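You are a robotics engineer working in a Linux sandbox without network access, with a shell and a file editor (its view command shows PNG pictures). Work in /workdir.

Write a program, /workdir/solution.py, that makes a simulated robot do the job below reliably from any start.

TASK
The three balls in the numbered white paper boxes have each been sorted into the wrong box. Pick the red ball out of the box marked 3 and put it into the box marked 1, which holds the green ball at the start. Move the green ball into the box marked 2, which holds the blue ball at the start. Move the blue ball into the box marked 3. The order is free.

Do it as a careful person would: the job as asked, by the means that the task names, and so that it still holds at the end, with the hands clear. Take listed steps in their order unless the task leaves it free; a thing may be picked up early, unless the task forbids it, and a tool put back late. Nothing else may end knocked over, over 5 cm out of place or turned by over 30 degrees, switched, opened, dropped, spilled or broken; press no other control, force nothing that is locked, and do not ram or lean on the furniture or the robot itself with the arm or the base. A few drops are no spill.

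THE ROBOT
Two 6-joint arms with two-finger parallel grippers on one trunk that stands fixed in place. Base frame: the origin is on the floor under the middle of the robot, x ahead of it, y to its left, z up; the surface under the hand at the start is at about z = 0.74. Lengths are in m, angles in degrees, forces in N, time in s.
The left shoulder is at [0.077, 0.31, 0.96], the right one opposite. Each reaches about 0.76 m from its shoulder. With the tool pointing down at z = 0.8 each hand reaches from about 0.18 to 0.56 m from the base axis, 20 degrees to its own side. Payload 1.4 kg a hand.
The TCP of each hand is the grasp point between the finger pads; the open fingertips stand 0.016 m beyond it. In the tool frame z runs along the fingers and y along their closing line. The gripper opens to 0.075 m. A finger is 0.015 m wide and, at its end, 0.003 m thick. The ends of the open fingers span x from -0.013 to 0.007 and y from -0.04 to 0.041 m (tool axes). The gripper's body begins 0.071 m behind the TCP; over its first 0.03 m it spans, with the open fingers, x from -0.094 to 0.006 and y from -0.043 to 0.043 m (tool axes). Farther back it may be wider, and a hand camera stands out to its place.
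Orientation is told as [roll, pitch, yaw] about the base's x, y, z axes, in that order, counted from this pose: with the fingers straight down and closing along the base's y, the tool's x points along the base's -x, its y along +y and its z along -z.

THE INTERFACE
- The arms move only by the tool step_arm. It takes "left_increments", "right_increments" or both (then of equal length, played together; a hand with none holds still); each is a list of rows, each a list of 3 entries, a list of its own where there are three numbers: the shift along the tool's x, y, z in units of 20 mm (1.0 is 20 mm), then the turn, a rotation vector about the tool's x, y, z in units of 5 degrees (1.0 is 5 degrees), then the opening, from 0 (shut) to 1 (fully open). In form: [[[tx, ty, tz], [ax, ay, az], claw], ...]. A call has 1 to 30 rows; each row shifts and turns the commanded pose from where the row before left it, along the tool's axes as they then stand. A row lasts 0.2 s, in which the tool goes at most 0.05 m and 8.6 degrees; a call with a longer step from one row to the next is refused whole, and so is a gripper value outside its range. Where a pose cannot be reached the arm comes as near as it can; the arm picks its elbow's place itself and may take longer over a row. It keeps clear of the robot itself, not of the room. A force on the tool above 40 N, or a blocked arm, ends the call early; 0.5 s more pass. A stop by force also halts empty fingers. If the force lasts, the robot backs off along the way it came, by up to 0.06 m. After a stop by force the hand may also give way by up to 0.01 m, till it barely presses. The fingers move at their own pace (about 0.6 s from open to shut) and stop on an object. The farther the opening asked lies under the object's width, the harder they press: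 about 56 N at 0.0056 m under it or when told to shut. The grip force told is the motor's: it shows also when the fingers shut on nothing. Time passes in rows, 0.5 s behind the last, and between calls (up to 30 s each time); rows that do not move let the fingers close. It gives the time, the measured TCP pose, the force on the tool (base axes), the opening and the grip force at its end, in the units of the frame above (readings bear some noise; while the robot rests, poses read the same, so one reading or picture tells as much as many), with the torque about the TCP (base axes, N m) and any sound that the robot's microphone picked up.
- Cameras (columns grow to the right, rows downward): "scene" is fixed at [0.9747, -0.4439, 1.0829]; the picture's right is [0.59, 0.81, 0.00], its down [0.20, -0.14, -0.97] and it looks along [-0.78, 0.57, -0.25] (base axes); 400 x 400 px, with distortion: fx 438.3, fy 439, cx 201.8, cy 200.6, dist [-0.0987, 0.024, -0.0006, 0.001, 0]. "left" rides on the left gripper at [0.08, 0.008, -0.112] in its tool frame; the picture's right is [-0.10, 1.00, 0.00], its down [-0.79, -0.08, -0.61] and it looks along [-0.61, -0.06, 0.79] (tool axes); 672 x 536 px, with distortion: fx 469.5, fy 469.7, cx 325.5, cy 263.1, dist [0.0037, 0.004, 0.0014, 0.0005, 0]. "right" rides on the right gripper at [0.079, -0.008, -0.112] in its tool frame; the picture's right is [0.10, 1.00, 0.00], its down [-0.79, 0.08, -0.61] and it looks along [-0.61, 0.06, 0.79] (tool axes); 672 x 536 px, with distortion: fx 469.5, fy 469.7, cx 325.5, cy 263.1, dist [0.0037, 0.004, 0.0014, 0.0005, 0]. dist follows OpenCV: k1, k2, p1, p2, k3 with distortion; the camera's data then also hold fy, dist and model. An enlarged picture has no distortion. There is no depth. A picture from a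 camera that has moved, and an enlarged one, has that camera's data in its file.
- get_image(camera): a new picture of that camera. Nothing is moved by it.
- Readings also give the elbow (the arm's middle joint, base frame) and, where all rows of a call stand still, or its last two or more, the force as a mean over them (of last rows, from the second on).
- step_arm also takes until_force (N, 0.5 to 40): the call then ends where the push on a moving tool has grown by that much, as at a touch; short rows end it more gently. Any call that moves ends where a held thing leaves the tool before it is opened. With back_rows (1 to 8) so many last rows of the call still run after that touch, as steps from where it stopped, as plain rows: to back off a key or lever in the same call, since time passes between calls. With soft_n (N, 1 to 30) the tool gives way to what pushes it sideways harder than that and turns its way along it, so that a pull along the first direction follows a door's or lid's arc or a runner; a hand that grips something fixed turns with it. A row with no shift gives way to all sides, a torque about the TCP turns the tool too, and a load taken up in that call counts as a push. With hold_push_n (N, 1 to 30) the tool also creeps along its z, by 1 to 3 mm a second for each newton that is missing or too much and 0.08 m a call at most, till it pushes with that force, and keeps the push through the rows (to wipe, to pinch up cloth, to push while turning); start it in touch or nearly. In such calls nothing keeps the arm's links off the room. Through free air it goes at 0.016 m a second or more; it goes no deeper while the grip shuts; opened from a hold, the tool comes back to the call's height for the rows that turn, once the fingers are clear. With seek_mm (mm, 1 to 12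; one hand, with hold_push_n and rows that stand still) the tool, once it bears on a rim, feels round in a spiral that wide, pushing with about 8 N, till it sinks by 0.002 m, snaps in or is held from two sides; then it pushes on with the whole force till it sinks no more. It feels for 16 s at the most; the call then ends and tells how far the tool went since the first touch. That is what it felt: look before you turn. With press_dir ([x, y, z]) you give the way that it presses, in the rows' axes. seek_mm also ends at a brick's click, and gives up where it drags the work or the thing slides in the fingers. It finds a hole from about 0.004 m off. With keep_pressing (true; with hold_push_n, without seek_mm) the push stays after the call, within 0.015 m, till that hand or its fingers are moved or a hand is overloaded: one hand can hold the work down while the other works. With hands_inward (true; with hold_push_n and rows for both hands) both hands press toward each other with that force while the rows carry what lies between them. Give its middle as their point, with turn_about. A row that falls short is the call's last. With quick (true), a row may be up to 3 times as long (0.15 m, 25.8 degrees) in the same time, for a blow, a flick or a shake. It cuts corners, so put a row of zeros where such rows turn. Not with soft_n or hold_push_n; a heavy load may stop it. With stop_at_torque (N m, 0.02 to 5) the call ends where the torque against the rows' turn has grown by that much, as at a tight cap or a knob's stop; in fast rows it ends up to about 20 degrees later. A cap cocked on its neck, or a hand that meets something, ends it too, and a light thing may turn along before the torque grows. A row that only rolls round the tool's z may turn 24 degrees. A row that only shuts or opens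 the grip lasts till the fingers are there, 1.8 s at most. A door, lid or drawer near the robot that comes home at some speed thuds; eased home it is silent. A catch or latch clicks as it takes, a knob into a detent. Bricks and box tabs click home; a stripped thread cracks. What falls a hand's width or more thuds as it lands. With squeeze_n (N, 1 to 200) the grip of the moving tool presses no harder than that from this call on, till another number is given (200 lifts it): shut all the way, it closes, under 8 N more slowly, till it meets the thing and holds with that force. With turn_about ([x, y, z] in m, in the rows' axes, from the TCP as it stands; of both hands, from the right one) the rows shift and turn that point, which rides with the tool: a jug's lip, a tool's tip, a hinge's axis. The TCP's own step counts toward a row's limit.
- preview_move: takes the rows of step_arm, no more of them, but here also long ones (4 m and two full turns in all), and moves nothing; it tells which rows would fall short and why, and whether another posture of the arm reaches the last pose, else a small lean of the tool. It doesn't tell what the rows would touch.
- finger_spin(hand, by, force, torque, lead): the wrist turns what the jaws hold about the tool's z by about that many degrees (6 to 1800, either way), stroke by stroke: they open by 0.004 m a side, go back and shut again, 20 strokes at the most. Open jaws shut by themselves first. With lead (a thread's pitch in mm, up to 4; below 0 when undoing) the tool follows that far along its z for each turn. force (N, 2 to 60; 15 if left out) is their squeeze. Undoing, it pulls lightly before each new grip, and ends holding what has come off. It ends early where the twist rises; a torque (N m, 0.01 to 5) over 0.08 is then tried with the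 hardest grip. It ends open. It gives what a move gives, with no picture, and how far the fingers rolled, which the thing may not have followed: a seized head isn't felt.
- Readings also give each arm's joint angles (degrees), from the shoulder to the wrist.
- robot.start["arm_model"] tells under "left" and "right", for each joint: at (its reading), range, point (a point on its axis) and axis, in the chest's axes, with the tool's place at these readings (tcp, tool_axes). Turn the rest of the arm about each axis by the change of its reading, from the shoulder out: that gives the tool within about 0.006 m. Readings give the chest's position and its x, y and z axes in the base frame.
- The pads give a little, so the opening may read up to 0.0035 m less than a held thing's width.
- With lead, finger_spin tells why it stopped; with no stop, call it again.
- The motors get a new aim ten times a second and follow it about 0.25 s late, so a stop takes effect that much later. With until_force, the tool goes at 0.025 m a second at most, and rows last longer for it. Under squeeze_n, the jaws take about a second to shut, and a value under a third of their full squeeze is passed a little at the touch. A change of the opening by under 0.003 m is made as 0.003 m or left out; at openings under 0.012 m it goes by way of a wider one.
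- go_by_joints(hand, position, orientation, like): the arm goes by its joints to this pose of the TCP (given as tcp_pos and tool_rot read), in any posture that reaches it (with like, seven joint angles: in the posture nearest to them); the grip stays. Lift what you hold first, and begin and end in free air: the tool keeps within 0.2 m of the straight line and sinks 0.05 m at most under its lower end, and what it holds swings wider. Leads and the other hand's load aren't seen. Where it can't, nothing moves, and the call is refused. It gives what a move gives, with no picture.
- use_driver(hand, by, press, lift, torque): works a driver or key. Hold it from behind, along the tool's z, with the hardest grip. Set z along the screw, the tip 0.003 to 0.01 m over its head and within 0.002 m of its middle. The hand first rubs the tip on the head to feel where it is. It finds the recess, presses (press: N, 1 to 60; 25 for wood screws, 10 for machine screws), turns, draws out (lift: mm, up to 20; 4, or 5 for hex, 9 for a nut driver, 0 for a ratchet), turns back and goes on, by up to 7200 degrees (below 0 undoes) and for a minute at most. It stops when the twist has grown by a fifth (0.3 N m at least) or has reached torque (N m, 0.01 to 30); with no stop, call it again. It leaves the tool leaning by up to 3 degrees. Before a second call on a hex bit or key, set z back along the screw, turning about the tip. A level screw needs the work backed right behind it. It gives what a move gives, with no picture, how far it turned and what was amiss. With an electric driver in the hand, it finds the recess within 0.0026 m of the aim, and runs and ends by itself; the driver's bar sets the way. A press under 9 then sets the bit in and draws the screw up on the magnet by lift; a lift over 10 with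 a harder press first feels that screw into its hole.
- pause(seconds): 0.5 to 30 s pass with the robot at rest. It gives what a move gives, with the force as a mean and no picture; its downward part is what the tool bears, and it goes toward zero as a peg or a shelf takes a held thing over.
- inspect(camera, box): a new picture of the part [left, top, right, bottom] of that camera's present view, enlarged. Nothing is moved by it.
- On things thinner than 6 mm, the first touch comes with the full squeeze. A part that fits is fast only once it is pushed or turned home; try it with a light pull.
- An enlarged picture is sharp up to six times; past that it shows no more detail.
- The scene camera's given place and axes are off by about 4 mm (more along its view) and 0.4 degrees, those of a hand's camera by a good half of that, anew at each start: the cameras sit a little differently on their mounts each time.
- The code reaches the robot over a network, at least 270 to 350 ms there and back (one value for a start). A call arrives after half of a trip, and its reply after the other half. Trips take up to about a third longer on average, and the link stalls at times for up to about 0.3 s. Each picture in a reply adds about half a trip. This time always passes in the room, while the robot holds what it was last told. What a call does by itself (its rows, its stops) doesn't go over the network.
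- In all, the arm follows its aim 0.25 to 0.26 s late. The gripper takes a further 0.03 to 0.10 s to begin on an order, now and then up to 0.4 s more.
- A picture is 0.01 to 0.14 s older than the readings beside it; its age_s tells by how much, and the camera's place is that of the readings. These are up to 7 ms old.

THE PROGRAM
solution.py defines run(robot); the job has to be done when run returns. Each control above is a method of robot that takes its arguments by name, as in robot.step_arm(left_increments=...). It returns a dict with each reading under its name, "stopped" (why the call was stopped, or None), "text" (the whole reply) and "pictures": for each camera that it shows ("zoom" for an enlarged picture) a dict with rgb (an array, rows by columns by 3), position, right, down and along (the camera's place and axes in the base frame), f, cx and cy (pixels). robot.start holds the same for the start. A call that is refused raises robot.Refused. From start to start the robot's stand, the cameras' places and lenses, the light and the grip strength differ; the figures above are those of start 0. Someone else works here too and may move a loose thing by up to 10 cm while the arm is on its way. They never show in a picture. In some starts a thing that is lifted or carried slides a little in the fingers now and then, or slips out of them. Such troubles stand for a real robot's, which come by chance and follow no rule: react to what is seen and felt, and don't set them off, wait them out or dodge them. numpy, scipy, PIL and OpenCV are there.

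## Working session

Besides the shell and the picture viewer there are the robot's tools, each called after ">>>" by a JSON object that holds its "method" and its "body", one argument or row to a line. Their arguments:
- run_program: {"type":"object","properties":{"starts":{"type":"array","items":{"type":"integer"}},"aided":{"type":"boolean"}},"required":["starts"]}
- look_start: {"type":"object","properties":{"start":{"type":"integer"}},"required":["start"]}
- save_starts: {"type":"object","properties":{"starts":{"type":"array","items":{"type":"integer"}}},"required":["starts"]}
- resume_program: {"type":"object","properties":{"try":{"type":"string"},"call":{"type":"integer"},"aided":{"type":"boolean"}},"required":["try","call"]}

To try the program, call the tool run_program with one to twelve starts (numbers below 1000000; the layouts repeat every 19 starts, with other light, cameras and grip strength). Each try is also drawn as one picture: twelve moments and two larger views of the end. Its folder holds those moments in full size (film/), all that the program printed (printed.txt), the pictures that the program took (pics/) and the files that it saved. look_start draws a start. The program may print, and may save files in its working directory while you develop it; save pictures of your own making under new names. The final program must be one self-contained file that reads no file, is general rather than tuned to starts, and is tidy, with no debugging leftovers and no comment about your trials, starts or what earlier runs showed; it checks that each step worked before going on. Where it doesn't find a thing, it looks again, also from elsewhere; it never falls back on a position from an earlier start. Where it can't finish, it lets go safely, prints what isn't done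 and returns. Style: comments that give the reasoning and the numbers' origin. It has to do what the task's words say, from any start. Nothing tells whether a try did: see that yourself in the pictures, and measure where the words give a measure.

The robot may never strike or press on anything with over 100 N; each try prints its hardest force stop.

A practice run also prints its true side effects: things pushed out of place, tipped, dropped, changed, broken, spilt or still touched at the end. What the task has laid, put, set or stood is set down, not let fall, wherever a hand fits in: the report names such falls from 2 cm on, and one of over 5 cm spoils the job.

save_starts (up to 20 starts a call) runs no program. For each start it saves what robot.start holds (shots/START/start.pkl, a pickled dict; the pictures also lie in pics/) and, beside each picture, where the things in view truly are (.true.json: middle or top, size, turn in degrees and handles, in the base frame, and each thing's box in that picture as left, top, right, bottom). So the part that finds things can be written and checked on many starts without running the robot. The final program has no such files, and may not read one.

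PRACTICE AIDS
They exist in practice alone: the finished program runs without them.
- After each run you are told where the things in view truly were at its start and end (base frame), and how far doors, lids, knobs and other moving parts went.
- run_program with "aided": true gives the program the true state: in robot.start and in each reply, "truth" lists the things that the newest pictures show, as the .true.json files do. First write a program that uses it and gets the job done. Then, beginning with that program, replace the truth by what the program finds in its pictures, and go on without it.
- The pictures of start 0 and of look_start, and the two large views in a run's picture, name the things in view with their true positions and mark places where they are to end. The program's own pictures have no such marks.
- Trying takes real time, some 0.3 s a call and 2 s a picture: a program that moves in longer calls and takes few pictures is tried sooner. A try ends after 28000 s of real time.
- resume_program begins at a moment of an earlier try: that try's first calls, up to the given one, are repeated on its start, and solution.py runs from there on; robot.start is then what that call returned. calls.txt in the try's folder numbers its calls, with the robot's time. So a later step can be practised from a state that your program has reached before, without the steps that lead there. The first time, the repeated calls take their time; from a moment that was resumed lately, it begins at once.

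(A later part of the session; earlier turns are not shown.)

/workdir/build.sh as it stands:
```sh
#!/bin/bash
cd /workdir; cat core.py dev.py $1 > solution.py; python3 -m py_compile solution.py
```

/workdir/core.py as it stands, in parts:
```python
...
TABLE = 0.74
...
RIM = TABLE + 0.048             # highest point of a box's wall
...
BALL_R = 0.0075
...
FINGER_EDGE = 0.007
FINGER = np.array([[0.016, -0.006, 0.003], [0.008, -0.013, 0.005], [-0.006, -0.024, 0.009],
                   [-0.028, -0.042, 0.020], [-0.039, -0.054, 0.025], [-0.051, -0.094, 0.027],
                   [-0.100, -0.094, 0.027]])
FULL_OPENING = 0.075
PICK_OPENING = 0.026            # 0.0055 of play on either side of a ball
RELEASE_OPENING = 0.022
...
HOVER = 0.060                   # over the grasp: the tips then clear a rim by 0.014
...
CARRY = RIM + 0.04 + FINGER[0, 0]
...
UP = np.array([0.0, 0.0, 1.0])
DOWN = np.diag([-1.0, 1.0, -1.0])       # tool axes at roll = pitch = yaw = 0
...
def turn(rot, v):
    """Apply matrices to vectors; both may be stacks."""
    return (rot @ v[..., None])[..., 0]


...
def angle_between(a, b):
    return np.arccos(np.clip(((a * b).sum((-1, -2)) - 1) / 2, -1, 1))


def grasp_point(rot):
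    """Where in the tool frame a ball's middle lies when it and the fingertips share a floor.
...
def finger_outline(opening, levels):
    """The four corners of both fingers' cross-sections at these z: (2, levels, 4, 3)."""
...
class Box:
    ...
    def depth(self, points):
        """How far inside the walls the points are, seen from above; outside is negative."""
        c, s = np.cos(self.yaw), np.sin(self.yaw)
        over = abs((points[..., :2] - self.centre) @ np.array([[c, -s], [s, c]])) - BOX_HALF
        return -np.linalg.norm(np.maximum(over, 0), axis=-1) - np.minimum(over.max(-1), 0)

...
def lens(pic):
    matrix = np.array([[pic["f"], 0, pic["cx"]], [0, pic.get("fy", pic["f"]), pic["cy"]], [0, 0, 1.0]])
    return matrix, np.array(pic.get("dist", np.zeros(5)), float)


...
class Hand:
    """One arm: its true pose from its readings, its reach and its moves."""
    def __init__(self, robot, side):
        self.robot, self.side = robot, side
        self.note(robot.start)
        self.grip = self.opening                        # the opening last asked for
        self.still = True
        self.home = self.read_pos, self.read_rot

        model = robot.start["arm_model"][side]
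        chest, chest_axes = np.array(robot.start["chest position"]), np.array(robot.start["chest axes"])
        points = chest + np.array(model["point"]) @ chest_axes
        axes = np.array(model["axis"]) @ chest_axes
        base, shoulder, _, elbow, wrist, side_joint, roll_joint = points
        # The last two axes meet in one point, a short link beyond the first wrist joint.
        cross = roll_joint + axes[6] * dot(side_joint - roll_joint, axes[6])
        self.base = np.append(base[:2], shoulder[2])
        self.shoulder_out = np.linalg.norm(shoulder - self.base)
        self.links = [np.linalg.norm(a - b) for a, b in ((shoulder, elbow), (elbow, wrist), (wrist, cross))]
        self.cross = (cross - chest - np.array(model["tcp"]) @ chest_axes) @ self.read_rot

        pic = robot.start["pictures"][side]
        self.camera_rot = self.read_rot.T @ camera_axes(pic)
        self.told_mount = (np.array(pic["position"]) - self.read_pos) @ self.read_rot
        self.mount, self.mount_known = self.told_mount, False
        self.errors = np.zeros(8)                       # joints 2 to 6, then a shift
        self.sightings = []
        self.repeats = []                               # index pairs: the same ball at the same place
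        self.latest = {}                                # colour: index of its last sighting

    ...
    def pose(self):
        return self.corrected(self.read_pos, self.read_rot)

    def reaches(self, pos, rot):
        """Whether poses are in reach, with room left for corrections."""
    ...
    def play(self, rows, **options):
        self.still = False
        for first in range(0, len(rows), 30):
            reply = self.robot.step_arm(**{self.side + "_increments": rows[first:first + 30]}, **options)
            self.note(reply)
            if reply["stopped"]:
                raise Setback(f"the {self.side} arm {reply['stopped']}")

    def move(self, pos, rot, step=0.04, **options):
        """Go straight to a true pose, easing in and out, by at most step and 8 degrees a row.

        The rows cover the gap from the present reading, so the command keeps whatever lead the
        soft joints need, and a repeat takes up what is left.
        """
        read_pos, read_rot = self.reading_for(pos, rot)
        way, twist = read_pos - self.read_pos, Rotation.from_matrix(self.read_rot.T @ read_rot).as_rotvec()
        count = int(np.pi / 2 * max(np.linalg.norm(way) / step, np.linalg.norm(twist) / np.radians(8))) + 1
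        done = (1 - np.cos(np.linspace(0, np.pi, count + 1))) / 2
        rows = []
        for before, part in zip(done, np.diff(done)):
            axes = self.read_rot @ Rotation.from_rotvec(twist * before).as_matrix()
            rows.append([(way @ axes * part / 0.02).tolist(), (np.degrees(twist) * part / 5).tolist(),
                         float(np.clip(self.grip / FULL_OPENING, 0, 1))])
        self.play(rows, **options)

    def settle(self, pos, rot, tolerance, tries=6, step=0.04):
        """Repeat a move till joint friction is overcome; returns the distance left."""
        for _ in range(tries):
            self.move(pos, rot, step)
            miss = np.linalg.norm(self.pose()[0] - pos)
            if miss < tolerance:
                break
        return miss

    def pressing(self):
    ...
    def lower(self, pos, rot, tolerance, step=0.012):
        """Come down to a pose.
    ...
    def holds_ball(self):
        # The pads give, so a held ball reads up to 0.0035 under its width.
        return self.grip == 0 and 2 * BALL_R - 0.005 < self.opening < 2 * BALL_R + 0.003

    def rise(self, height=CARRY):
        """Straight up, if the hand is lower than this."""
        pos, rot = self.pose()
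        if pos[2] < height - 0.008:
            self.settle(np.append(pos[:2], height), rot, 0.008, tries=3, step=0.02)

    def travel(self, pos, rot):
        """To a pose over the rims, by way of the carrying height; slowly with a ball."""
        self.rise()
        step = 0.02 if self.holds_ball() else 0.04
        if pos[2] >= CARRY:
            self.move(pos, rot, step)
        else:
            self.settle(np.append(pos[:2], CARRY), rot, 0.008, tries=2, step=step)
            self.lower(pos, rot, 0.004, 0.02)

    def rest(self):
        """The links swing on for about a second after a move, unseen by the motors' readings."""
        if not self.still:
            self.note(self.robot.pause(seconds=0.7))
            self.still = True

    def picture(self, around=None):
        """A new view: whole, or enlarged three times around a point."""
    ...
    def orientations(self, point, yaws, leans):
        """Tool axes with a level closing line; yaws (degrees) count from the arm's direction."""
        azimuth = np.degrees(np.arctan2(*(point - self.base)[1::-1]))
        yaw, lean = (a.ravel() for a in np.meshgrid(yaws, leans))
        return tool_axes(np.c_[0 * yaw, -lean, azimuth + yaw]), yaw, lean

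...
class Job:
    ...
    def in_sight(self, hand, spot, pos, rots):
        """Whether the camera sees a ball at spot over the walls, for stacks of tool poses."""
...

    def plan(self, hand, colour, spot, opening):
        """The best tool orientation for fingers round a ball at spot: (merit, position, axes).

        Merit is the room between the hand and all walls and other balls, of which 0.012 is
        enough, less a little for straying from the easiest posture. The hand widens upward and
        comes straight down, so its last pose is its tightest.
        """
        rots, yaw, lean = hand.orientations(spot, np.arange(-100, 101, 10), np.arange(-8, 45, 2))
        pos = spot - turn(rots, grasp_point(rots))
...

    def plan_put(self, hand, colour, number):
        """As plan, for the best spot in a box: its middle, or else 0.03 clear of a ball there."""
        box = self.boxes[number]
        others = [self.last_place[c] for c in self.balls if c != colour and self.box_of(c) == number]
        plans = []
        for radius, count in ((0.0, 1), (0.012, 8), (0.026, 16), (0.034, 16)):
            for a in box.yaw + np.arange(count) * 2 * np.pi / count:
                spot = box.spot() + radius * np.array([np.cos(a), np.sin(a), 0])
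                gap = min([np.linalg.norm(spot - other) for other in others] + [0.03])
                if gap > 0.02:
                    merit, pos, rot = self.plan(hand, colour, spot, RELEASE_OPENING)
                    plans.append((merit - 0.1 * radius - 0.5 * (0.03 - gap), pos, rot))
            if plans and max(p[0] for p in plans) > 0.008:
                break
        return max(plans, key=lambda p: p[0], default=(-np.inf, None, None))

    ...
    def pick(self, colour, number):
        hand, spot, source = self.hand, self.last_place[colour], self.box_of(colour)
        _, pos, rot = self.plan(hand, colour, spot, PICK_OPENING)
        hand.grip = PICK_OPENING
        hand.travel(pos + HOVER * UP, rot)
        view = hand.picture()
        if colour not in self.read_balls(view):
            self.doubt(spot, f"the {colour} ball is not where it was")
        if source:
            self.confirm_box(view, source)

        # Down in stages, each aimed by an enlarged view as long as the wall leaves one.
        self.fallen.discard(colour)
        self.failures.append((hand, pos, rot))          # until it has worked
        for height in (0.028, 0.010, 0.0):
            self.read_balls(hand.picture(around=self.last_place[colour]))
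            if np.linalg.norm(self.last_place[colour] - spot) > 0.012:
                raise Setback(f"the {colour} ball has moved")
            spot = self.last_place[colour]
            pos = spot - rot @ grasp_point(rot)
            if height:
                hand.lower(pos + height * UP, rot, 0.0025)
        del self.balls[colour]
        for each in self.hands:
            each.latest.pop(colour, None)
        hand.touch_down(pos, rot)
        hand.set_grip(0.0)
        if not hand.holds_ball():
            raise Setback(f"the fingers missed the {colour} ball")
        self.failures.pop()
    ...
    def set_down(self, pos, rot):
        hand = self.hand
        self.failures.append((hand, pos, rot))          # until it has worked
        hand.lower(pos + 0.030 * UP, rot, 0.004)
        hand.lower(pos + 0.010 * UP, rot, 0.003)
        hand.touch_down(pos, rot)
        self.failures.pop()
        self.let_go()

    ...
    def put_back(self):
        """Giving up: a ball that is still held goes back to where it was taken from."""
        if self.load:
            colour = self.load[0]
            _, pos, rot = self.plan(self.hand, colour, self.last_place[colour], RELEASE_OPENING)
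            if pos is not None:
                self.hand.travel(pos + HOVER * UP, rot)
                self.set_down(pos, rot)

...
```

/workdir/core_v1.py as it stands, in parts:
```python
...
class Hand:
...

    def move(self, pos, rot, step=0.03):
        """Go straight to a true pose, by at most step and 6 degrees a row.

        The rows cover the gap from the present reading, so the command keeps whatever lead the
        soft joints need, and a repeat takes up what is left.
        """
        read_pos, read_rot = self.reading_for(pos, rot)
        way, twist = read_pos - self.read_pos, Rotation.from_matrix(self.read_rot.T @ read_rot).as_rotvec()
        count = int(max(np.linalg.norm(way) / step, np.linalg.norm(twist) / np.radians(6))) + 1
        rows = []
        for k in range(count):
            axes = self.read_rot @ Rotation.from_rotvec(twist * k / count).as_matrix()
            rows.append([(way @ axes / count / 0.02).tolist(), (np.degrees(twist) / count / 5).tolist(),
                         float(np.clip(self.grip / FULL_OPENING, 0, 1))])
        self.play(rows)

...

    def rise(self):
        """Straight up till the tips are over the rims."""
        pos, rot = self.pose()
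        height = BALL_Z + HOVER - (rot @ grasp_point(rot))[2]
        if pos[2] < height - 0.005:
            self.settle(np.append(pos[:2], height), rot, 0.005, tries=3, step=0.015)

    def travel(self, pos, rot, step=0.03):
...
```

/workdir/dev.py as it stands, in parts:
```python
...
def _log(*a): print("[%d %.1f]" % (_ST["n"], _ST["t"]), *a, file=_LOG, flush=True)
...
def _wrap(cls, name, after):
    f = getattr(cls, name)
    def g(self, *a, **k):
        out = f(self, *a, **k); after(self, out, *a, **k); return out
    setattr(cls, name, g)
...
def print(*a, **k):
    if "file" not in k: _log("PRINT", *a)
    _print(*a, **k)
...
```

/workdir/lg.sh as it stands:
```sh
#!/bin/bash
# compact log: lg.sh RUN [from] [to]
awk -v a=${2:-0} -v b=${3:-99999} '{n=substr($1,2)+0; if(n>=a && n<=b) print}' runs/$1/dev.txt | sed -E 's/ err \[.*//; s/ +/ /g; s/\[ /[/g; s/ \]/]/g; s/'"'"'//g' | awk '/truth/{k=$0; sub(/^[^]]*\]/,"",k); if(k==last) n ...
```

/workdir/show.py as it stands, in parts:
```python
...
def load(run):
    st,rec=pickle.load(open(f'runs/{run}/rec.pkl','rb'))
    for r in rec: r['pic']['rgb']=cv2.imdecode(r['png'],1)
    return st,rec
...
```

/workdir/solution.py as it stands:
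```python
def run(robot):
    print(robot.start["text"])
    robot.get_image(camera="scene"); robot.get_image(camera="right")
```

```bash
cd /workdir && python3 - <<'EOF'
s=open("core.py").read()
def rep(a,b,n=1):
    global s
    assert s.count(a)==n,(a,s.count(a))
    s=s.replace(a,b)

rep('''        self.still = True
        self.home =''','''        self.still = True
        self.way = UP                                   # back the way it came down, per unit of height
        self.home =''')
rep("def move(self, pos, rot, step=0.04, **options):","def move(self, pos, rot, step=0.03):")
rep('''                         float(np.clip(self.grip / FULL_OPENING, 0, 1))])
        self.play(rows, **options)''','''                         float(np.clip(self.grip / FULL_OPENING, 0, 1))])
        self.play(rows)''')
rep('''    def settle(self, pos, rot, tolerance, tries=6, step=0.04):
        """Repeat a move till joint friction is overcome; returns the distance left."""
        for _ in range(tries):
            self.move(pos, rot, step)
            miss = np.linalg.norm(self.pose()[0] - pos)
            if miss < tolerance:
                break
        return miss
''','''    def settle(self, pos, rot, tolerance, tries, step):
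        """Repeat a move till joint friction is overcome."""
        for _ in range(tries):
            self.move(pos, rot, step)
            if np.linalg.norm(self.pose()[0] - pos) < tolerance:
                return
''')
rep('''    def rise(self, height=CARRY):
        """Straight up, if the hand is lower than this."""
        pos, rot = self.pose()
        if pos[2] < height - 0.008:
            self.settle(np.append(pos[:2], height), rot, 0.008, tries=3, step=0.02)
''','''    def rise(self):
        """Up to the carrying height by the way that it came down, if the hand is lower."""
        pos, rot = self.pose()
        if pos[2] < CARRY - 0.008:
            self.settle(pos + (CARRY - pos[2]) * self.way, rot, 0.008, tries=3, step=0.02)
        self.way = UP
''')
rep("step = 0.02 if self.holds_ball() else 0.04","step = 0.02 if self.holds_ball() else 0.03")
rep('''    def rest(self):
''','''    def hover(self, pos, rot, way):
        """To the start of a way down to a pose."""
        self.travel(pos + HOVER * way, rot)
        self.way = way

    def rest(self):
''')

a=s.index("    def plan(self, hand, colour, spot, opening):")
b=s.index("    def plan_put(self")
s=s[:a]+'''    def room(self, hand, colour, spot, opening, pos, rots):
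        """The least gap from the hand to table, walls and other balls, for stacks of poses at spot.

        More than 0.012 is of no use, as the hand is steered to within about half of that.
        """
        fingers = finger_outline(opening, np.arange(FINGER[0, 0], -0.07, -0.005)).reshape(-1, 3)
        fingers = pos[:, None] + fingers @ np.swapaxes(rots, 1, 2)
        # The camera's housing is a cube of about 0.024 behind the lens.
        housing = pos + rots @ (hand.mount - 0.014 * hand.camera_rot[:, 2])
        gaps = [housing[:, 2] - 0.017 - TABLE]
        for box in self.boxes.values():
            side = 1 if box.depth(spot) > 0 else -1
            gaps.append(np.maximum(side * box.depth(fingers), fingers[..., 2] - RIM).min(1))
            gaps.append(np.maximum(abs(box.depth(housing)), housing[:, 2] - RIM) - 0.017)
        for other in self.balls:
            if other != colour:
                x, y, z = np.einsum("nij,ni->jn", rots, self.last_place[other] - pos)
                far, thick = (np.interp(-z, -FINGER[:, 0], FINGER[:, k]) for k in (1, 2))
                # 0.77 is the cosine of the finger's slant.
                apart = [np.maximum(x - FINGER_EDGE, 0.77 * (far - x)), abs(y) - opening / 2 - thick,
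                         z - FINGER[0, 0]]
                gaps.append(np.linalg.norm(np.maximum(apart, 0), axis=0) - BALL_R)
        return np.minimum(np.min(gaps, 0), 0.012)

    def plan(self, hand, colour, spot, opening):
        """The best tool orientation for fingers round a ball at spot: (merit, position, axes).

        Merit is the hand's room, less a little for straying from the easiest posture. The hand
        widens upward, so its lowest pose is its tightest.
        """
        rots, yaw, lean = hand.orientations(spot, np.arange(-100, 101, 10), np.arange(-8, 45, 2))
        pos = spot - turn(rots, grasp_point(rots))
        ok = hand.reaches(pos, rots) & hand.reaches(pos * [1, 1, 0] + CARRY * UP, rots)
        if not ok.any():
            return -np.inf, None, None
        pos, rots, yaw, lean = pos[ok], rots[ok], yaw[ok], lean[ok]
        # 0.001 of room is worth 10 degrees of lean or 30 of yaw.
        merit = self.room(hand, colour, spot, opening, pos, rots) - 1e-4 * abs(lean - 10) - 3.3e-5 * abs(yaw)
        if opening == PICK_OPENING:
            merit -= 0.006 * ~self.in_sight(hand, spot, pos + HOVER * UP, rots)
        for arm, at, axes in self.failures:
            if arm is hand and np.linalg.norm(at - spot) < 0.025:
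                # Try another way in, and after some failures the other arm.
                merit -= 0.003 + 0.008 * (angle_between(rots, axes) < np.radians(20))
        best = merit.argmax()
        return merit[best], pos[best], rots[best]

    def plan_way(self, colour, opening, pos, rot):
        """The way up from a pose, per unit of height: straight, or slanting off a near wall.

        The aim is coarse while the tips pass the rim, so that is where they need the room.
        """
        hand, spot = self.hand, pos + rot @ grasp_point(rot)
        ways = np.array([UP] + [[slant * np.cos(a), slant * np.sin(a), 1]
                                for slant in (0.2, 0.4) for a in np.arange(12) * np.pi / 6])
        rots = np.tile(rot, (len(ways), 1, 1))
        merit = np.mean([self.room(hand, colour, spot, opening, pos + height * ways, rots)
                         for height in (0.01, 0.028, 0.045)], 0) - 0.003 * np.linalg.norm(ways - UP, axis=1)
        if opening == PICK_OPENING:
            merit -= 0.006 * ~self.in_sight(hand, spot, pos + HOVER * ways, rots)
        return ways[np.where(hand.reaches(pos + (CARRY - pos[2]) * ways, rots), merit, -1).argmax()]

'''+s[b:]
rep('''        hand.travel(pos + HOVER * UP, rot)
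        view = hand.picture()
        if colour not in''','''        hand.hover(pos, rot, self.plan_way(colour, PICK_OPENING, pos, rot))
        view = hand.picture()
        if colour not in''')
rep("hand.lower(pos + height * UP, rot, 0.0025)","hand.lower(pos + height * hand.way, rot, 0.0025)")
rep('''        hand.travel(pos + HOVER * UP, rot)
        view = hand.picture()
        if not hand.holds''','''        hand.hover(pos, rot, self.plan_way(colour, RELEASE_OPENING, pos, rot))
        view = hand.picture()
        if not hand.holds''')
rep("hand.lower(pos + 0.030 * UP, rot, 0.004)","hand.lower(pos + 0.030 * hand.way, rot, 0.004)")
rep("hand.lower(pos + 0.010 * UP, rot, 0.003)","hand.lower(pos + 0.010 * hand.way, rot, 0.003)")
rep("self.hand.travel(pos + HOVER * UP, rot)","self.hand.hover(pos, rot, self.plan_way(colour, RELEASE_OPENING, pos, rot))")
open("core.py","w").write(s)
EOF
python3 -m py_compile core.py
cat > an19.py <<'EOF'
import pickle, numpy as np, core, time
from core import *
np.set_printoptions(precision=2,suppress=True)
st, rec = pickle.load(open("runs/013_start2/rec.pkl","rb"))
class R: start=st
j=Job(R)
j.boxes={1:Box((0.52,-0.12),0),2:Box((0.38,-0.03),0),3:Box((0.52,0.06),0)}
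for hand in j.hands[:1]:
  j.hand=hand
  for n,b in j.boxes.items():
    for dx in (-0.045,0,0.045):
        for dy in (-0.045,0,0.045):
            spot=b.spot()+[dx,dy,0]
            m,pos,rot=j.plan(hand,"red",spot,PICK_OPENING)
            if pos is None: print(n,dx,dy,None); continue
            w=j.plan_way("red",PICK_OPENING,pos,rot)
            rr=lambda w:[round(1e3*j.room(hand,"red",spot,PICK_OPENING,(pos+h*w)[None],rot[None])[0],1) for h in (0,0.01,0.028,0.045)]
            print(n,dx,dy,"merit %.1f"%(m*1e3),Rotation.from_matrix(rot@DOWN).as_euler("xyz",degrees=True)[1:].round(),w[:2],np.array(rr(UP)),np.array(rr(w)),j.in_sight(hand,spot,(pos+HOVER*w)[None],rot[None]))
EOF
python3 an19.py
```

```text
1 -0.045 -0.045 merit -16.8 [ 8. 38.] [0. 0.] [-14.3 -11.6  -9.6  -1. ] [-14.3 -11.6  -9.6  -1. ] [ True]
1 -0.045 0 merit -8.6 [2. 3.] [ 0.2  -0.35] [-0.7 -0.7 -0.7 -0.5] [-0.7  1.3  4.9  8.3] [False]
1 -0.045 0.045 merit -17.1 [-18.  98.] [ 0.35 -0.2 ] [-14.  -12.   -7.9  -1. ] [-14.   -8.4  -0.5   8.5] [ True]
1 0 -0.045 merit -9.8 [-44. -74.] [-0.1   0.17] [-3.4 -3.4 -3.4  5.6] [-3.4 -1.7  1.4  8. ] [ True]
1 0 0 merit 11.7 [-10.  11.] [0. 0.] [12. 12. 12. 12.] [12. 12. 12. 12.] [ True]
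1 0 0.045 merit -5.5 [-42.  86.] [-0.  -0.4] [-0.4 -0.4 -0.4  7.7] [-0.4  3.6 10.8 12. ] [ True]
1 0.045 -0.045 merit -15.6 [-44. -45.] [-0.35  0.2 ] [-10.2  -9.1  -7.8  -1. ] [-10.2  -7.5  -2.3   7.8] [ True]
1 0.045 0 merit -3.2 [-42.  -0.] [-0.4  0. ] [0.6 0.6 0.6 7.7] [ 0.6  4.6 11.8 12. ] [ True]
1 0.045 0.045 merit -14.4 [-44.  44.] [-0.2  -0.35] [-10.4  -9.2  -7.9  -1. ] [-10.4  -7.5  -2.3   8. ] [ True]
2 -0.045 -0.045 merit -15.9 [ 8. 39.] [0.2  0.35] [-14.1 -11.4  -9.5  -0.8] [-14.1  -9.1  -3.1   0.8] [ True]
2 -0.045 0 merit -9.5 [2. 4.] [0.4 0. ] [-1.  -1.  -1.  -0.5] [-1.   3.  10.2 12. ] [False]
2 -0.045 0.045 merit -16.5 [-12.  99.] [ 0.35 -0.2 ] [-14.6 -12.3  -8.5  -1. ] [-14.6 -10.3  -0.6   7.5] [ True]
2 0 -0.045 merit -9.9 [ 2. 85.] [0.  0.4] [-1.1 -1.1 -1.1 -0.5] [-1.1  2.9 10.1 12. ] [False]
2 0 0 merit 11.1 [-12.  20.] [0. 0.] [12. 12. 12. 12.] [12. 12. 12. 12.] [ True]
2 0 0.045 merit -5.3 [-42.  85.] [-0.  -0.4] [-0.8 -0.8 -0.8  7.7] [-0.8  3.2 10.4 12. ] [ True]
2 0.045 -0.045 merit -16.1 [-18.  -8.] [-0.2   0.35] [-14.  -11.9  -7.9  -1. ] [-14.   -8.4  -0.4   8.5] [ True]
2 0.045 0 merit -4.8 [-42.  -4.] [-0.4  0. ] [-0.2 -0.2 -0.2  7.7] [-0.2  3.8 11.  12. ] [ True]
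2 0.045 0.045 merit -14.3 [-44.  41.] [-0.2  -0.35] [-10.9  -9.6  -8.1  -1. ] [-10.9  -7.   -2.3   8. ] [ True]
3 -0.045 -0.045 merit -23.3 [-14.  37.] [0. 0.] [-16.9 -13.7  -8.3  -1. ] [-16.9 -13.7  -8.3  -1. ] [False]
3 -0.045 0 merit -17.2 [-44. 111.] [0. 0.] [-11.5 -10.4  -8.2  -1. ] [-11.5 -10.4  -8.2  -1. ] [ True]
3 -0.045 0.045 merit -21.0 [-36.  94.] [ 0.2  -0.35] [-16.8 -12.2  -8.   -1. ] [-16.8 -11.7  -3.6   3. ] [ True]
3 0 -0.045 merit -16.9 [-42. -26.] [0.  0.2] [-11.7 -10.6  -8.4  -1. ] [-11.7  -8.6  -2.8   4.7] [ True]
3 0 0 merit 8.3 [-34.  -2.] [0. 0.] [12. 12. 12. 12.] [12. 12. 12. 12.] [ True]
3 0 0.045 merit -6.2 [-42.  81.] [-0.  -0.4] [-1.7 -1.7 -1.7  7.7] [-1.7 -3.1  9.5 12. ] [ True]
3 0.045 -0.045 merit -17.1 [-44. -18.] [-0.35  0.2 ] [-12.1 -10.3  -8.1  -1. ] [-12.1  -8.3  -2.5   3.7] [ True]
3 0.045 0 merit -5.2 [-44.  -5.] [-0.4  0. ] [-0.5 -0.5 -0.5  8. ] [-0.5  3.5 10.7 12. ] [ True]
3 0.045 0.045 merit -14.6 [-44.  49.] [-0.35 -0.2 ] [-10.8  -9.5  -8.1  -1. ] [-10.8  -7.1  -2.3   8. ] [ True]
```

```bash
cd /workdir && cat > x2b.py <<'EOF'

# ---- emulate slips: open the fingers for a moment at some fraction of up to three carries
_SL = {"carry": 0, "done": 0}
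_play = Hand.play
def _slip_play(self, rows, **o):
    if "rng" not in _SL: _SL["rng"] = np.random.default_rng(int(self.robot.start["pictures"]["right"]["rgb"][::50, ::50].sum()))
    rng = _SL["rng"]
    if self.holds_ball() and len(rows) > 6 and _SL["done"] < 3 and rng.random() < 0.45:
        k = int(rng.uniform(0.0, 0.9) * len(rows)); _SL["done"] += 1
        rows = [[r[0], r[1], 0.35 if k <= i < k + 3 else 0.0] for i, r in enumerate(rows)]
        _log("SLIP", k, len(rows), self.pose()[0] * 1e3)
    return _play(self, rows, **o)
Hand.play = _slip_play
_wrap(Job, "plan_way", lambda j, o, *a: _log("WAY", o * 100))
EOF
./build.sh x2b.py
```

```text
(no output)
```

>>> {"method": "run_program", "body": {
  "starts": [0,1,2,3,4,5,6,7],
  "aided": true
}}

```text
start 0: the program ran to its end; ended at 274 s after 171 calls; force stops 0; side effects: none; picture: runs/016_start0/film.png
truly, at the start (base frame, m): ball middle [0.52, 0.06, 0.749], turned -90.0 degrees; paper box middle [0.522, -0.116, 0.763], turned -90.0 degrees; ball middle [0.52, -0.12, 0.749], turned -90.0 degrees; paper box middle [0.382, -0.035, 0.764], turned -90.0 degrees; ball middle [0.38, -0.03, 0.749], turned -90.0 degrees; paper box middle [0.523, 0.055, 0.764], turned -90.0 degrees; plastic bag middle [0.634, -0.374, 0.886]; insulating tape roll middle [0.663, -0.202, 0.749], turned -90.0 degrees; whiteboard marker middle [0.692, -0.271, 0.749], turned -76.0 degrees
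truly, at the end (base frame, m): ball middle [0.519, -0.122, 0.749], turned -76.0 degrees; paper box middle [0.522, -0.116, 0.763], turned -90.0 degrees; ball middle [0.408, -0.038, 0.749], turned -113.0 degrees; paper box middle [0.383, -0.034, 0.764], turned -90.0 degrees; paper box middle [0.524, 0.058, 0.764], turned -90.0 degrees; plastic bag middle [0.634, -0.374, 0.886]; five-hole strut middle [0.646, -0.525, 0.826], turned 10.0 degrees
truly, parts that move: escape key slides from 0 (shut) to 3 (open) mm: -0 at the start, -0 to -0 on the way, -0 at the end; caps lock key slides from 0 (shut) to 3 (open) mm: -0 at the start, -0 to -0 on the way, -0 at the end; tab key slides from 0 (shut) to 3 (open) mm: -0 at the start, -0 to -0 on the way, -0 at the end; grave key slides from 0 (shut) to 3 (open) mm: -0 at the start, -0 to -0 on the way, -0 at the end; control key slides from 0 (shut) to 3 (open) mm: -0 at the start, -0 to -0 on the way, -0 at the end
Setback: the red ball slipped out
Done: each ball was seen in its box.

start 1: the program ran to its end; ended at 370 s after 247 calls; force stops 0; side effects: none; picture: runs/016_start1/film.png
truly, at the start (base frame, m): ball middle [0.57, 0.06, 0.749], turned -90.0 degrees; paper box middle [0.572, -0.116, 0.763], turned -90.0 degrees; ball middle [0.57, -0.12, 0.749], turned -90.0 degrees; paper box middle [0.432, -0.035, 0.764], turned -90.0 degrees; ball middle [0.43, -0.03, 0.749], turned -90.0 degrees; paper box middle [0.573, 0.055, 0.764], turned -90.0 degrees; pen button middle [0.654, 0.147, 0.745], slid to -0.0 (shut 0.0, open 0.006); large gear wheel middle [0.672, -0.335, 0.825], turned -90.0 degrees
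truly, at the end (base frame, m): ball middle [0.565, -0.119, 0.749], turned -101.0 degrees; paper box middle [0.569, -0.117, 0.763], turned -90.0 degrees; ball middle [0.455, -0.043, 0.749], turned -30.0 degrees; paper box middle [0.432, -0.035, 0.764], turned -90.0 degrees; ball middle [0.58, 0.071, 0.749], turned -42.0 degrees; paper box middle [0.572, 0.055, 0.764], turned -90.0 degrees; plastic bag middle [0.684, -0.374, 0.886]; large gear wheel middle [0.672, -0.335, 0.825], turned -90.0 degrees
truly, parts that move: pen button slides from 0 (shut) to 6 (open) mm: -0 at the start, -0 to -0 on the way, -0 at the end
Setback: the green ball slipped out
Setback: the green ball slipped out
Setback: the green ball slipped out
Done: each ball was seen in its box.

start 2: the program ran to its end; ended at 369 s after 243 calls; force stops 0; side effects: ball green boxed was dropped, not set down; ball was let fall 7 cm into its place; picture: runs/016_start2/film.png
truly, at the start (base frame, m): ball middle [0.52, 0.01, 0.749], turned -90.0 degrees; paper box middle [0.522, -0.166, 0.763], turned -90.0 degrees; ball middle [0.52, -0.17, 0.749], turned -90.0 degrees; paper box middle [0.382, -0.085, 0.764], turned -90.0 degrees; ball middle [0.38, -0.08, 0.749], turned -90.0 degrees; paper box middle [0.523, 0.005, 0.764], turned -90.0 degrees; large gear wheel middle [0.622, -0.385, 0.825], turned -90.0 degrees; plastic bag middle [0.634, -0.424, 0.886]; insulating tape roll middle [0.663, -0.252, 0.749], turned -90.0 degrees; whiteboard marker middle [0.692, -0.321, 0.749], turned -76.0 degrees
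truly, at the end (base frame, m): ball middle [0.517, -0.168, 0.749], turned -73.0 degrees; paper box middle [0.522, -0.165, 0.763], turned -90.0 degrees; ball middle [0.382, -0.085, 0.749], turned 52.0 degrees; paper box middle [0.386, -0.085, 0.764], turned -90.0 degrees; ball middle [0.523, 0.008, 0.749], turned 157.0 degrees; paper box middle [0.524, 0.007, 0.764], turned -90.0 degrees; large gear wheel middle [0.622, -0.385, 0.825], turned -90.0 degrees; plastic bag middle [0.634, -0.424, 0.886]
truly, parts that move: pen button slides from 0 (shut) to 6 (open) mm: -0 at the start, -0 to -0 on the way, -0 at the end; control key slides from 0 (shut) to 3 (open) mm: -0 at the start, -0 to -0 on the way, -0 at the end; shift key slides from 0 (shut) to 3 (open) mm: -0 at the start, -0 to -0 on the way, -0 at the end; function key slides from 0 (shut) to 3 (open) mm: -0 at the start, -0 to -0 on the way, -0 at the end; alt key slides from 0 (shut) to 3 (open) mm: -0 at the start, -0 to -0 on the way, -0 at the end
Setback: the green ball slipped out
Setback: the red ball slipped out
Setback: the blue ball slipped out
Done: each ball was seen in its box.

start 3: the program ran to its end; ended at 386 s after 241 calls; force stops 0; side effects: none; picture: runs/016_start3/film.png
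truly, at the start (base frame, m): ball middle [0.47, 0.06, 0.749], turned -90.0 degrees; paper box middle [0.472, -0.116, 0.763], turned -90.0 degrees; ball middle [0.47, -0.12, 0.749], turned -90.0 degrees; paper box middle [0.332, -0.035, 0.764], turned -90.0 degrees; ball middle [0.33, -0.03, 0.749], turned -90.0 degrees; paper box middle [0.473, 0.055, 0.764], turned -90.0 degrees; plastic bag middle [0.584, -0.374, 0.886]; insulating tape roll middle [0.613, -0.202, 0.749], turned -90.0 degrees; pen button middle [0.554, 0.147, 0.745], slid to -0.0 (shut 0.0, open 0.006); whiteboard marker middle [0.642, -0.271, 0.749], turned -76.0 degrees; ballpoint pen middle [0.609, 0.163, 0.745], turned 108.0 degrees; marker cap middle [0.696, -0.259, 0.748], turned -76.0 degrees
truly, at the end (base frame, m): ball middle [0.469, -0.118, 0.749], turned -51.0 degrees; paper box middle [0.473, -0.116, 0.763], turned -90.0 degrees; ball middle [0.328, -0.066, 0.749], turned 9.0 degrees; paper box middle [0.333, -0.036, 0.764], turned -90.0 degrees; ball middle [0.469, 0.058, 0.749], turned -125.0 degrees; paper box middle [0.474, 0.055, 0.764], turned -90.0 degrees; plastic bag middle [0.584, -0.374, 0.886]; five-hole strut middle [0.595, -0.509, 0.826], turned 7.0 degrees; five-hole strut middle [0.596, -0.525, 0.826], turned 10.0 degrees; pen button middle [0.554, 0.147, 0.745], slid to -0.0 (shut 0.0, open 0.006); insulating tape roll middle [0.613, -0.202, 0.749], turned -90.0 degrees; whiteboard marker middle [0.642, -0.271, 0.749], turned -76.0 degrees; ballpoint pen middle [0.609, 0.163, 0.745], turned 108.0 degrees; sorting tray middle [0.677, -0.478, 0.84], turned -86.0 degrees
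truly, parts that move: pen button slides from 0 (shut) to 6 (open) mm: -0 at the start, -0 to -0 on the way, -0 at the end; control key slides from 0 (shut) to 3 (open) mm: -0 at the start, -0 to -0 on the way, -0 at the end; shift key slides from 0 (shut) to 3 (open) mm: -0 at the start, -0 to -0 on the way, -0 at the end; function key slides from 0 (shut) to 3 (open) mm: -0 at the start, -0 to -0 on the way, -0 at the end; escape key slides from 0 (shut) to 3 (open) mm: -0 at the start, -0 to -0 on the way, -0 at the end; alt key slides from 0 (shut) to 3 (open) mm: -0 at the start, -0 to -0 on the way, -0 at the end
Setback: the green ball slipped out
Setback: the green ball slipped out
Setback: the red ball slipped out
Done: each ball was seen in its box.

start 4: the program ran to its end; ended at 380 s after 242 calls; force stops 0; side effects: none; picture: runs/016_start4/film.png
truly, at the start (base frame, m): ball middle [0.52, 0.06, 0.749], turned -90.0 degrees; paper box middle [0.522, -0.116, 0.763], turned -90.0 degrees; ball middle [0.52, -0.12, 0.749], turned -90.0 degrees; paper box middle [0.382, -0.035, 0.764], turned -90.0 degrees; ball middle [0.38, -0.03, 0.749], turned -90.0 degrees; paper box middle [0.523, 0.055, 0.764], turned -90.0 degrees
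truly, at the end (base frame, m): ball middle [0.52, -0.117, 0.749], turned -58.0 degrees; paper box middle [0.523, -0.116, 0.763], turned -90.0 degrees; ball middle [0.378, -0.069, 0.749], turned -3.0 degrees; paper box middle [0.382, -0.035, 0.764], turned -90.0 degrees; ball middle [0.522, 0.057, 0.749], turned -90.0 degrees; paper box middle [0.523, 0.055, 0.764], turned -90.0 degrees; plastic bag middle [0.634, -0.374, 0.886]; five-hole strut middle [0.646, -0.525, 0.826], turned 10.0 degrees
truly, parts that move: pen button slides from 0 (shut) to 6 (open) mm: -0 at the start, -0 to -0 on the way, -0 at the end; control key slides from 0 (shut) to 3 (open) mm: -0 at the start, -0 to -0 on the way, -0 at the end; function key slides from 0 (shut) to 3 (open) mm: -0 at the start, -0 to -0 on the way, -0 at the end; shift key slides from 0 (shut) to 3 (open) mm: -0 at the start, -0 to -0 on the way, -0 at the end; caps lock key slides from 0 (shut) to 3 (open) mm: -0 at the start, -0 to -0 on the way, -0 at the end; tab key slides from 0 (shut) to 3 (open) mm: -0 at the start, -0 to -0 on the way, -0 at the end
Setback: the green ball slipped out
Setback: the green ball slipped out
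Setback: the green ball slipped out
Done: each ball was seen in its box.

start 5: the program ran to its end; ended at 407 s after 252 calls; force stops 0; side effects: none; picture: runs/016_start5/film.png
truly, at the start (base frame, m): ball middle [0.57, 0.06, 0.749], turned -90.0 degrees; paper box middle [0.572, -0.116, 0.763], turned -90.0 degrees; ball middle [0.57, -0.12, 0.749], turned -90.0 degrees; paper box middle [0.432, -0.035, 0.764], turned -90.0 degrees; ball middle [0.43, -0.03, 0.749], turned -90.0 degrees; paper box middle [0.573, 0.055, 0.764], turned -90.0 degrees; plastic bag middle [0.684, -0.374, 0.886]; insulating tape roll middle [0.713, -0.203, 0.749], turned -90.0 degrees
truly, at the end (base frame, m): ball middle [0.567, -0.116, 0.749], turned -103.0 degrees; paper box middle [0.573, -0.117, 0.763], turned -90.0 degrees; ball middle [0.426, -0.061, 0.749], turned -5.0 degrees; paper box middle [0.433, -0.035, 0.764], turned -90.0 degrees; ball middle [0.579, 0.072, 0.749], turned -140.0 degrees; paper box middle [0.574, 0.056, 0.764], turned -90.0 degrees; plastic bag middle [0.684, -0.374, 0.886]
truly, parts that move: pen button slides from 0 (shut) to 6 (open) mm: -0 at the start, -0 to -0 on the way, -0 at the end; control key slides from 0 (shut) to 3 (open) mm: -0 at the start, -0 to -0 on the way, -0 at the end; shift key slides from 0 (shut) to 3 (open) mm: -0 at the start, -0 to -0 on the way, -0 at the end; function key slides from 0 (shut) to 3 (open) mm: -0 at the start, -0 to -0 on the way, -0 at the end; letter z key slides from 0 (shut) to 3 (open) mm: -0 at the start, -0 to -0 on the way, -0 at the end; caps lock key slides from 0 (shut) to 3 (open) mm: -0 at the start, -0 to -0 on the way, -0 at the end
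Setback: the green ball slipped out
Setback: the green ball slipped out
Setback: the green ball slipped out
Done: each ball was seen in its box.

start 6: the program ran to its end; ended at 494 s after 329 calls; force stops 0; side effects: box was pushed out of place; picture: runs/016_start6/film.png
truly, at the start (base frame, m): ball middle [0.52, 0.01, 0.749], turned -90.0 degrees; paper box middle [0.522, -0.166, 0.763], turned -90.0 degrees; ball middle [0.52, -0.17, 0.749], turned -90.0 degrees; paper box middle [0.382, -0.085, 0.764], turned -90.0 degrees; ball middle [0.38, -0.08, 0.749], turned -90.0 degrees; paper box middle [0.523, 0.005, 0.764], turned -90.0 degrees; large gear wheel middle [0.622, -0.385, 0.825], turned -90.0 degrees; plastic bag middle [0.634, -0.424, 0.886]; insulating tape roll middle [0.663, -0.252, 0.749], turned -90.0 degrees; whiteboard marker middle [0.692, -0.321, 0.749], turned -76.0 degrees
truly, at the end (base frame, m): ball middle [0.563, -0.2, 0.749], turned -31.0 degrees; paper box middle [0.562, -0.198, 0.764], turned -101.0 degrees; ball middle [0.386, -0.119, 0.749], turned -11.0 degrees; paper box middle [0.381, -0.125, 0.764], turned -74.0 degrees; ball middle [0.524, 0.005, 0.749], turned -82.0 degrees; paper box middle [0.53, 0.008, 0.764], turned -85.0 degrees; large gear wheel middle [0.622, -0.385, 0.825], turned -90.0 degrees; plastic bag middle [0.634, -0.424, 0.886]; insulating tape roll middle [0.663, -0.252, 0.749], turned -90.0 degrees
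truly, parts that move: control key slides from 0 (shut) to 3 (open) mm: -0 at the start, -0 to -0 on the way, -0 at the end; pen button slides from 0 (shut) to 6 (open) mm: -0 at the start, -0 to -0 on the way, -0 at the end; shift key slides from 0 (shut) to 3 (open) mm: -0 at the start, -0 to -0 on the way, -0 at the end; alt key slides from 0 (shut) to 3 (open) mm: -0 at the start, -0 to -0 on the way, -0 at the end; caps lock key slides from 0 (shut) to 3 (open) mm: -0 at the start, -0 to -0 on the way, -0 at the end; function key slides from 0 (shut) to 3 (open) mm: -0 at the start, -0 to -0 on the way, -0 at the end; tab key slides from 0 (shut) to 3 (open) mm: -0 at the start, -0 to -0 on the way, -0 at the end; grave key slides from 0 (shut) to 3 (open) mm: -0 at the start, -0 to -0 on the way, -0 at the end
Setback: the green ball slipped out
Setback: the red ball slipped out
Setback: the red ball slipped out
Setback: the fingers missed the green ball
Done: each ball was seen in its box.

start 7: the program ran to its end; ended at 376 s after 245 calls; force stops 0; side effects: none; picture: runs/016_start7/film.png
truly, at the start (base frame, m): ball middle [0.47, 0.06, 0.749], turned -90.0 degrees; paper box middle [0.472, -0.116, 0.763], turned -90.0 degrees; ball middle [0.47, -0.12, 0.749], turned -90.0 degrees; paper box middle [0.332, -0.035, 0.764], turned -90.0 degrees; ball middle [0.33, -0.03, 0.749], turned -90.0 degrees; paper box middle [0.473, 0.055, 0.764], turned -90.0 degrees; plastic bag middle [0.584, -0.374, 0.886]; insulating tape roll middle [0.613, -0.202, 0.749], turned -90.0 degrees; whiteboard marker middle [0.642, -0.271, 0.749], turned -76.0 degrees
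truly, at the end (base frame, m): ball middle [0.473, -0.119, 0.749], turned -65.0 degrees; paper box middle [0.473, -0.116, 0.763], turned -90.0 degrees; ball middle [0.364, -0.037, 0.749], turned -76.0 degrees; paper box middle [0.333, -0.035, 0.764], turned -90.0 degrees; ball middle [0.474, 0.063, 0.749], turned -54.0 degrees; paper box middle [0.473, 0.055, 0.764], turned -90.0 degrees; plastic bag middle [0.584, -0.374, 0.886]; five-hole strut middle [0.595, -0.509, 0.826], turned 7.0 degrees; five-hole strut middle [0.596, -0.525, 0.826], turned 10.0 degrees; insulating tape roll middle [0.613, -0.202, 0.749], turned -90.0 degrees; whiteboard marker middle [0.642, -0.271, 0.749], turned -76.0 degrees; sorting tray middle [0.677, -0.478, 0.84], turned -86.0 degrees
truly, parts that move: control key slides from 0 (shut) to 3 (open) mm: -0 at the start, -0 to -0 on the way, -0 at the end; pen button slides from 0 (shut) to 6 (open) mm: -0 at the start, -0 to -0 on the way, -0 at the end; escape key slides from 0 (shut) to 3 (open) mm: -0 at the start, -0 to -0 on the way, -0 at the end; function key slides from 0 (shut) to 3 (open) mm: -0 at the start, -0 to -0 on the way, -0 at the end; shift key slides from 0 (shut) to 3 (open) mm: -0 at the start, -0 to -0 on the way, -0 at the end; tab key slides from 0 (shut) to 3 (open) mm: -0 at the start, -0 to -0 on the way, -0 at the end; grave key slides from 0 (shut) to 3 (open) mm: -0 at the start, -0 to -0 on the way, -0 at the end
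Setback: the green ball slipped out
Setback: the red ball slipped out
Setback: the red ball slipped out
Done: each ball was seen in its box.
```

```bash
cd /workdir && ./lg.sh 016_start2 | grep -E "CHOOSE|grip|STOP|PRINT|SLIP|WAY" | cut -c1-140; echo; ./lg.sh 016_start6 | grep -E "CHOOSE|grip|STOP|PRINT|SLIP|WAY|truth" | cut -c1-150
```

```text
[18 21.0] CHOOSE right (green, 2)
[18 21.0] WAY [0. 0. 100.]
[34 49.3] grip 0.0 w 13.9 f 16.5 pos [520.9 -176.6 759.5] F [-2.7, 0.5, 3.9]
[36 52.7] WAY [17.3 10. 100.]
[36 52.7] SLIP 11 15 [523.3 -175.9 849.]
[41 61.8] PRINT Setback: the green ball slipped out
[42 63.5] grip 0.022 w 22.4 f 0.0 pos [391.3 -115. 816.3] F [-1.9, -2.3, 0.9]
[55 80.8] CHOOSE right (red, 1)
[55 80.8] WAY [0. 0. 100.]
[68 104.2] grip 0.0 w 13.9 f 16.6 pos [516.4 9. 760.] F [1.2, 0.7, 2.7]
[68 104.2] SLIP 1 7 [516.4 9. 760.]
[70 108.0] WAY [0. 0. 100.]
[75 115.1] PRINT Setback: the red ball slipped out
[76 116.8] grip 0.022 w 21.9 f 0.0 pos [521.3 -177. 821.7] F [-1.0, 0.1, 1.8]
[89 132.7] CHOOSE right (red, 1)
[89 132.7] WAY [0. 0. 100.]
[102 155.6] grip 0.0 w 13.9 f 16.1 pos [515.1 8.3 759.8] F [-1.8, -1.6, 1.1]
[104 159.0] WAY [0. 0. 100.]
[113 173.9] grip 0.022 w 21.9 f 0.1 pos [518.3 -172.9 759.3] F [-5.5, -0.8, 2.2]
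[127 192.7] CHOOSE right (blue, 3)
[127 192.7] WAY [0. 0. 100.]
[142 216.1] grip 0.0 w 13.9 f 16.3 pos [376.9 -73.2 759.8] F [-2.5, -1.6, 3.7]
[142 216.1] SLIP 0 7 [376.9 -73.2 759.8]
[144 219.8] WAY [0. 0. 100.]
[149 227.6] PRINT Setback: the blue ball slipped out
[150 229.3] grip 0.022 w 21.9 f 0.0 pos [516.4 4.8 819.9] F [-1.0, -0.6, 0.5]
[163 245.1] CHOOSE right (blue, 3)
[163 245.1] WAY [0. 0. 100.]
[176 268.1] grip 0.0 w 13.9 f 16.3 pos [374.6 -72.1 759.9] F [-2.1, -1.0, 2.8]
[178 271.5] WAY [0. 0. 100.]
[187 286.4] grip 0.022 w 21.9 f 0.0 pos [517.9 8.6 759.7] F [-2.0, 0.0, 2.6]
[202 305.6] CHOOSE right (green, 2)
[202 305.6] WAY [0. 0. 100.]
[215 326.2] grip 0.0 w 13.9 f 15.8 pos [368.2 -89.6 759.9] F [-1.7, -1.6, 4.2]
[217 329.6] WAY [0. 0. 100.]
[226 342.7] grip 0.022 w 21.9 f 0.1 pos [379.6 -88.2 759.5] F [-2.0, -0.7, 3.6]
[243 368.6] PRINT Done: each ball was seen in its box.

[1 0.0] truth b(520,10,749) p(522,-166,763)+0 b(520,-170,749) p(382,-85,764)+0 b(380,-80,749) p(523,5,764)+0
[18 21.4] CHOOSE right (green, 2)
[18 21.4] WAY [0. 0. 100.]
[32 47.6] grip 0.0 w 14.0 f 16.3 pos [517.9 -178. 760.9] F [2.0, 1.4, 4.1]
[34 51.1] WAY [20. 0. 100.]
[34 51.1] SLIP 8 15 [519.2 -178.1 845.7]
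[39 59.8] truth b(520,10,749) p(523,-166,763)+0 b(456,-126,748) p(382,-85,764)+0 b(380,-80,749) p(523,5,764)+0
[39 59.8] PRINT Setback: the green ball slipped out
[40 61.6] grip 0.022 w 22.0 f 0.1 pos [356. -82.8 816.4] F [-0.8, -0.6, 1.4]
[57 83.6] CHOOSE right (red, 1)
[57 83.6] WAY [0. 0. 100.]
[71 109.2] grip 0.0 w 14.0 f 16.7 pos [514. 7.1 761.8] F [6.6, 4.5, 2.3]
[71 109.2] SLIP 4 7 [514. 7.1 761.8]
[73 113.3] WAY [0. 0. 100.]
[78 120.4] truth b(511,4,749) p(523,-166,763)+0 b(456,-126,748) p(382,-85,764)+0 b(380,-80,749) p(524,7,764)+0
[78 120.4] PRINT Setback: the red ball slipped out
[79 122.1] grip 0.022 w 22.0 f 0.0 pos [516.6 -176.6 818.1] F [-2.3, 0.3, 0.8]
[96 144.7] CHOOSE right (red, 1)
[96 144.7] WAY [0. 0. 100.]
[110 169.9] grip 0.0 w 14.0 f 16.4 pos [504.7 2.5 761.3] F [2.9, 3.1, 3.6]
[112 173.7] WAY [0. 0. 100.]
[112 173.7] SLIP 8 14 [505.3 3.8 848.7]
[117 181.6] truth p(523,-166,763)+0 b(456,-126,748) p(382,-85,764)+0 b(380,-80,749) p(522,5,764)+0
[117 181.6] PRINT Setback: the red ball slipped out
[118 183.3] grip 0.022 w 22.0 f 0.0 pos [516.5 -177.2 815.6] F [0.6, 0.2, 0.7]
[124 189.7] truth b(516,-106,748) p(523,-166,763)+0 b(456,-126,748) p(382,-85,764)+0 b(380,-80,749) p(522,5,764)+0
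[137 210.0] truth p(523,-166,763)+0 b(456,-126,748) p(382,-85,764)+0 b(380,-80,749) p(522,5,764)+0
[140 217.9] truth b(516,-106,748) p(523,-166,763)+0 b(456,-126,748) p(382,-85,764)+0 b(380,-80,749) p(522,5,764)+0
[144 224.7] CHOOSE right (blue, 3)
[144 224.7] WAY [0. 0. 100.]
[158 248.0] grip 0.0 w 14.0 f 16.1 pos [374.3 -81.2 761.7] F [-0.4, 0.6, 4.3]
[160 251.5] WAY [0. 0. 100.]
[165 259.2] truth b(516,-106,748) p(523,-166,763)+0 b(456,-126,748) p(383,-86,764)+0 b(517,9,808) p(522,5,764)+0
[169 266.5] grip 0.022 w 22.0 f 0.1 pos [511.4 7.7 761.] F [0.7, 0.4, 3.4]
[175 275.3] truth b(516,-106,748) p(523,-166,763)+0 b(456,-126,748) p(383,-86,764)+0 b(520,5,749) p(522,7,764)+0
[191 294.4] CHOOSE right (green, 2)
[191 294.4] WAY [0. 40. 100.]
[197 303.8] truth p(523,-166,763)+0 b(456,-126,748) p(383,-86,764)+0 b(520,5,749) p(522,7,764)+0
[203 311.7] truth p(525,-174,763)+3 b(460,-127,748) p(417,-89,796)-2 b(520,5,749) p(522,7,764)+0
[209 318.8] truth p(525,-174,763)+3 b(460,-127,748) p(417,-91,796)+6 b(520,5,749) p(522,7,764)+0
[211 324.4] grip 0.0 w 0.0 f 23.9 pos [490.9 -139.1 776.7] F [-3.2, 1.1, 21.0]
[211 324.4] PRINT Setback: the fingers missed the green ball
[213 327.2] grip 0.022 w 22.0 f 0.0 pos [497.9 -140. 776.] F [-2.4, 1.1, 19.2]
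[219 336.1] truth b(516,-106,748) p(562,-199,764)-11 b(479,-135,748) p(381,-125,764)+16 b(524,5,749) p(530,8,764)+5
[242 363.8] CHOOSE right (red, 1)
[242 363.8] WAY [0. 0. 100.]
[257 386.5] grip 0.0 w 14.0 f 16.6 pos [506.5 -111.5 758.9] F [-5.4, -2.2, 2.4]
[259 390.0] WAY [0. 0. 100.]
[264 396.7] truth b(561,-199,811) p(562,-199,764)-11 b(479,-135,748) p(381,-125,764)+16 b(524,5,749) p(530,8,764)+5
[268 403.9] grip 0.022 w 22.0 f 0.0 pos [556.1 -208.3 759.8] F [-1.5, -0.8, 1.5]
[274 412.5] truth b(563,-200,749) p(562,-198,764)-11 b(479,-135,748) p(381,-125,764)+16 b(524,5,749) p(530,8,764)+5
[283 423.5] truth p(562,-198,764)-11 b(479,-135,748) p(381,-125,764)+16 b(524,5,749) p(530,8,764)+5
[286 429.0] truth b(563,-200,749) p(562,-198,764)-11 b(479,-135,748) p(381,-125,764)+16 b(524,5,749) p(530,8,764)+5
[286 429.0] CHOOSE right (green, 2)
[286 429.0] WAY [17.3 10. 100.]
[300 449.7] grip 0.0 w 14.0 f 16.3 pos [472. -139.1 760.] F [2.2, 1.4, 1.9]
[302 453.2] WAY [0. 0. 100.]
[307 459.9] truth b(563,-200,749) p(562,-198,764)-11 b(383,-121,801) p(381,-125,764)+16 b(524,5,749) p(530,8,764)+5
[312 468.3] grip 0.022 w 22.0 f 0.1 pos [379.7 -126.3 763.4] F [-2.1, -0.6, 8.1]
[318 476.9] truth b(563,-200,749) p(562,-198,764)-11 b(386,-119,749) p(381,-125,764)+16 b(524,5,749) p(530,8,764)+5
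[322 482.6] truth p(562,-198,764)-11 b(386,-119,749) p(381,-125,764)+16 b(524,5,749) p(530,8,764)+5
[326 488.1] truth b(563,-200,749) p(562,-198,764)-11 b(386,-119,749) p(381,-125,764)+16 b(524,5,749) p(530,8,764)+5
[329 493.9] PRINT Done: each ball was seen in its box.
```

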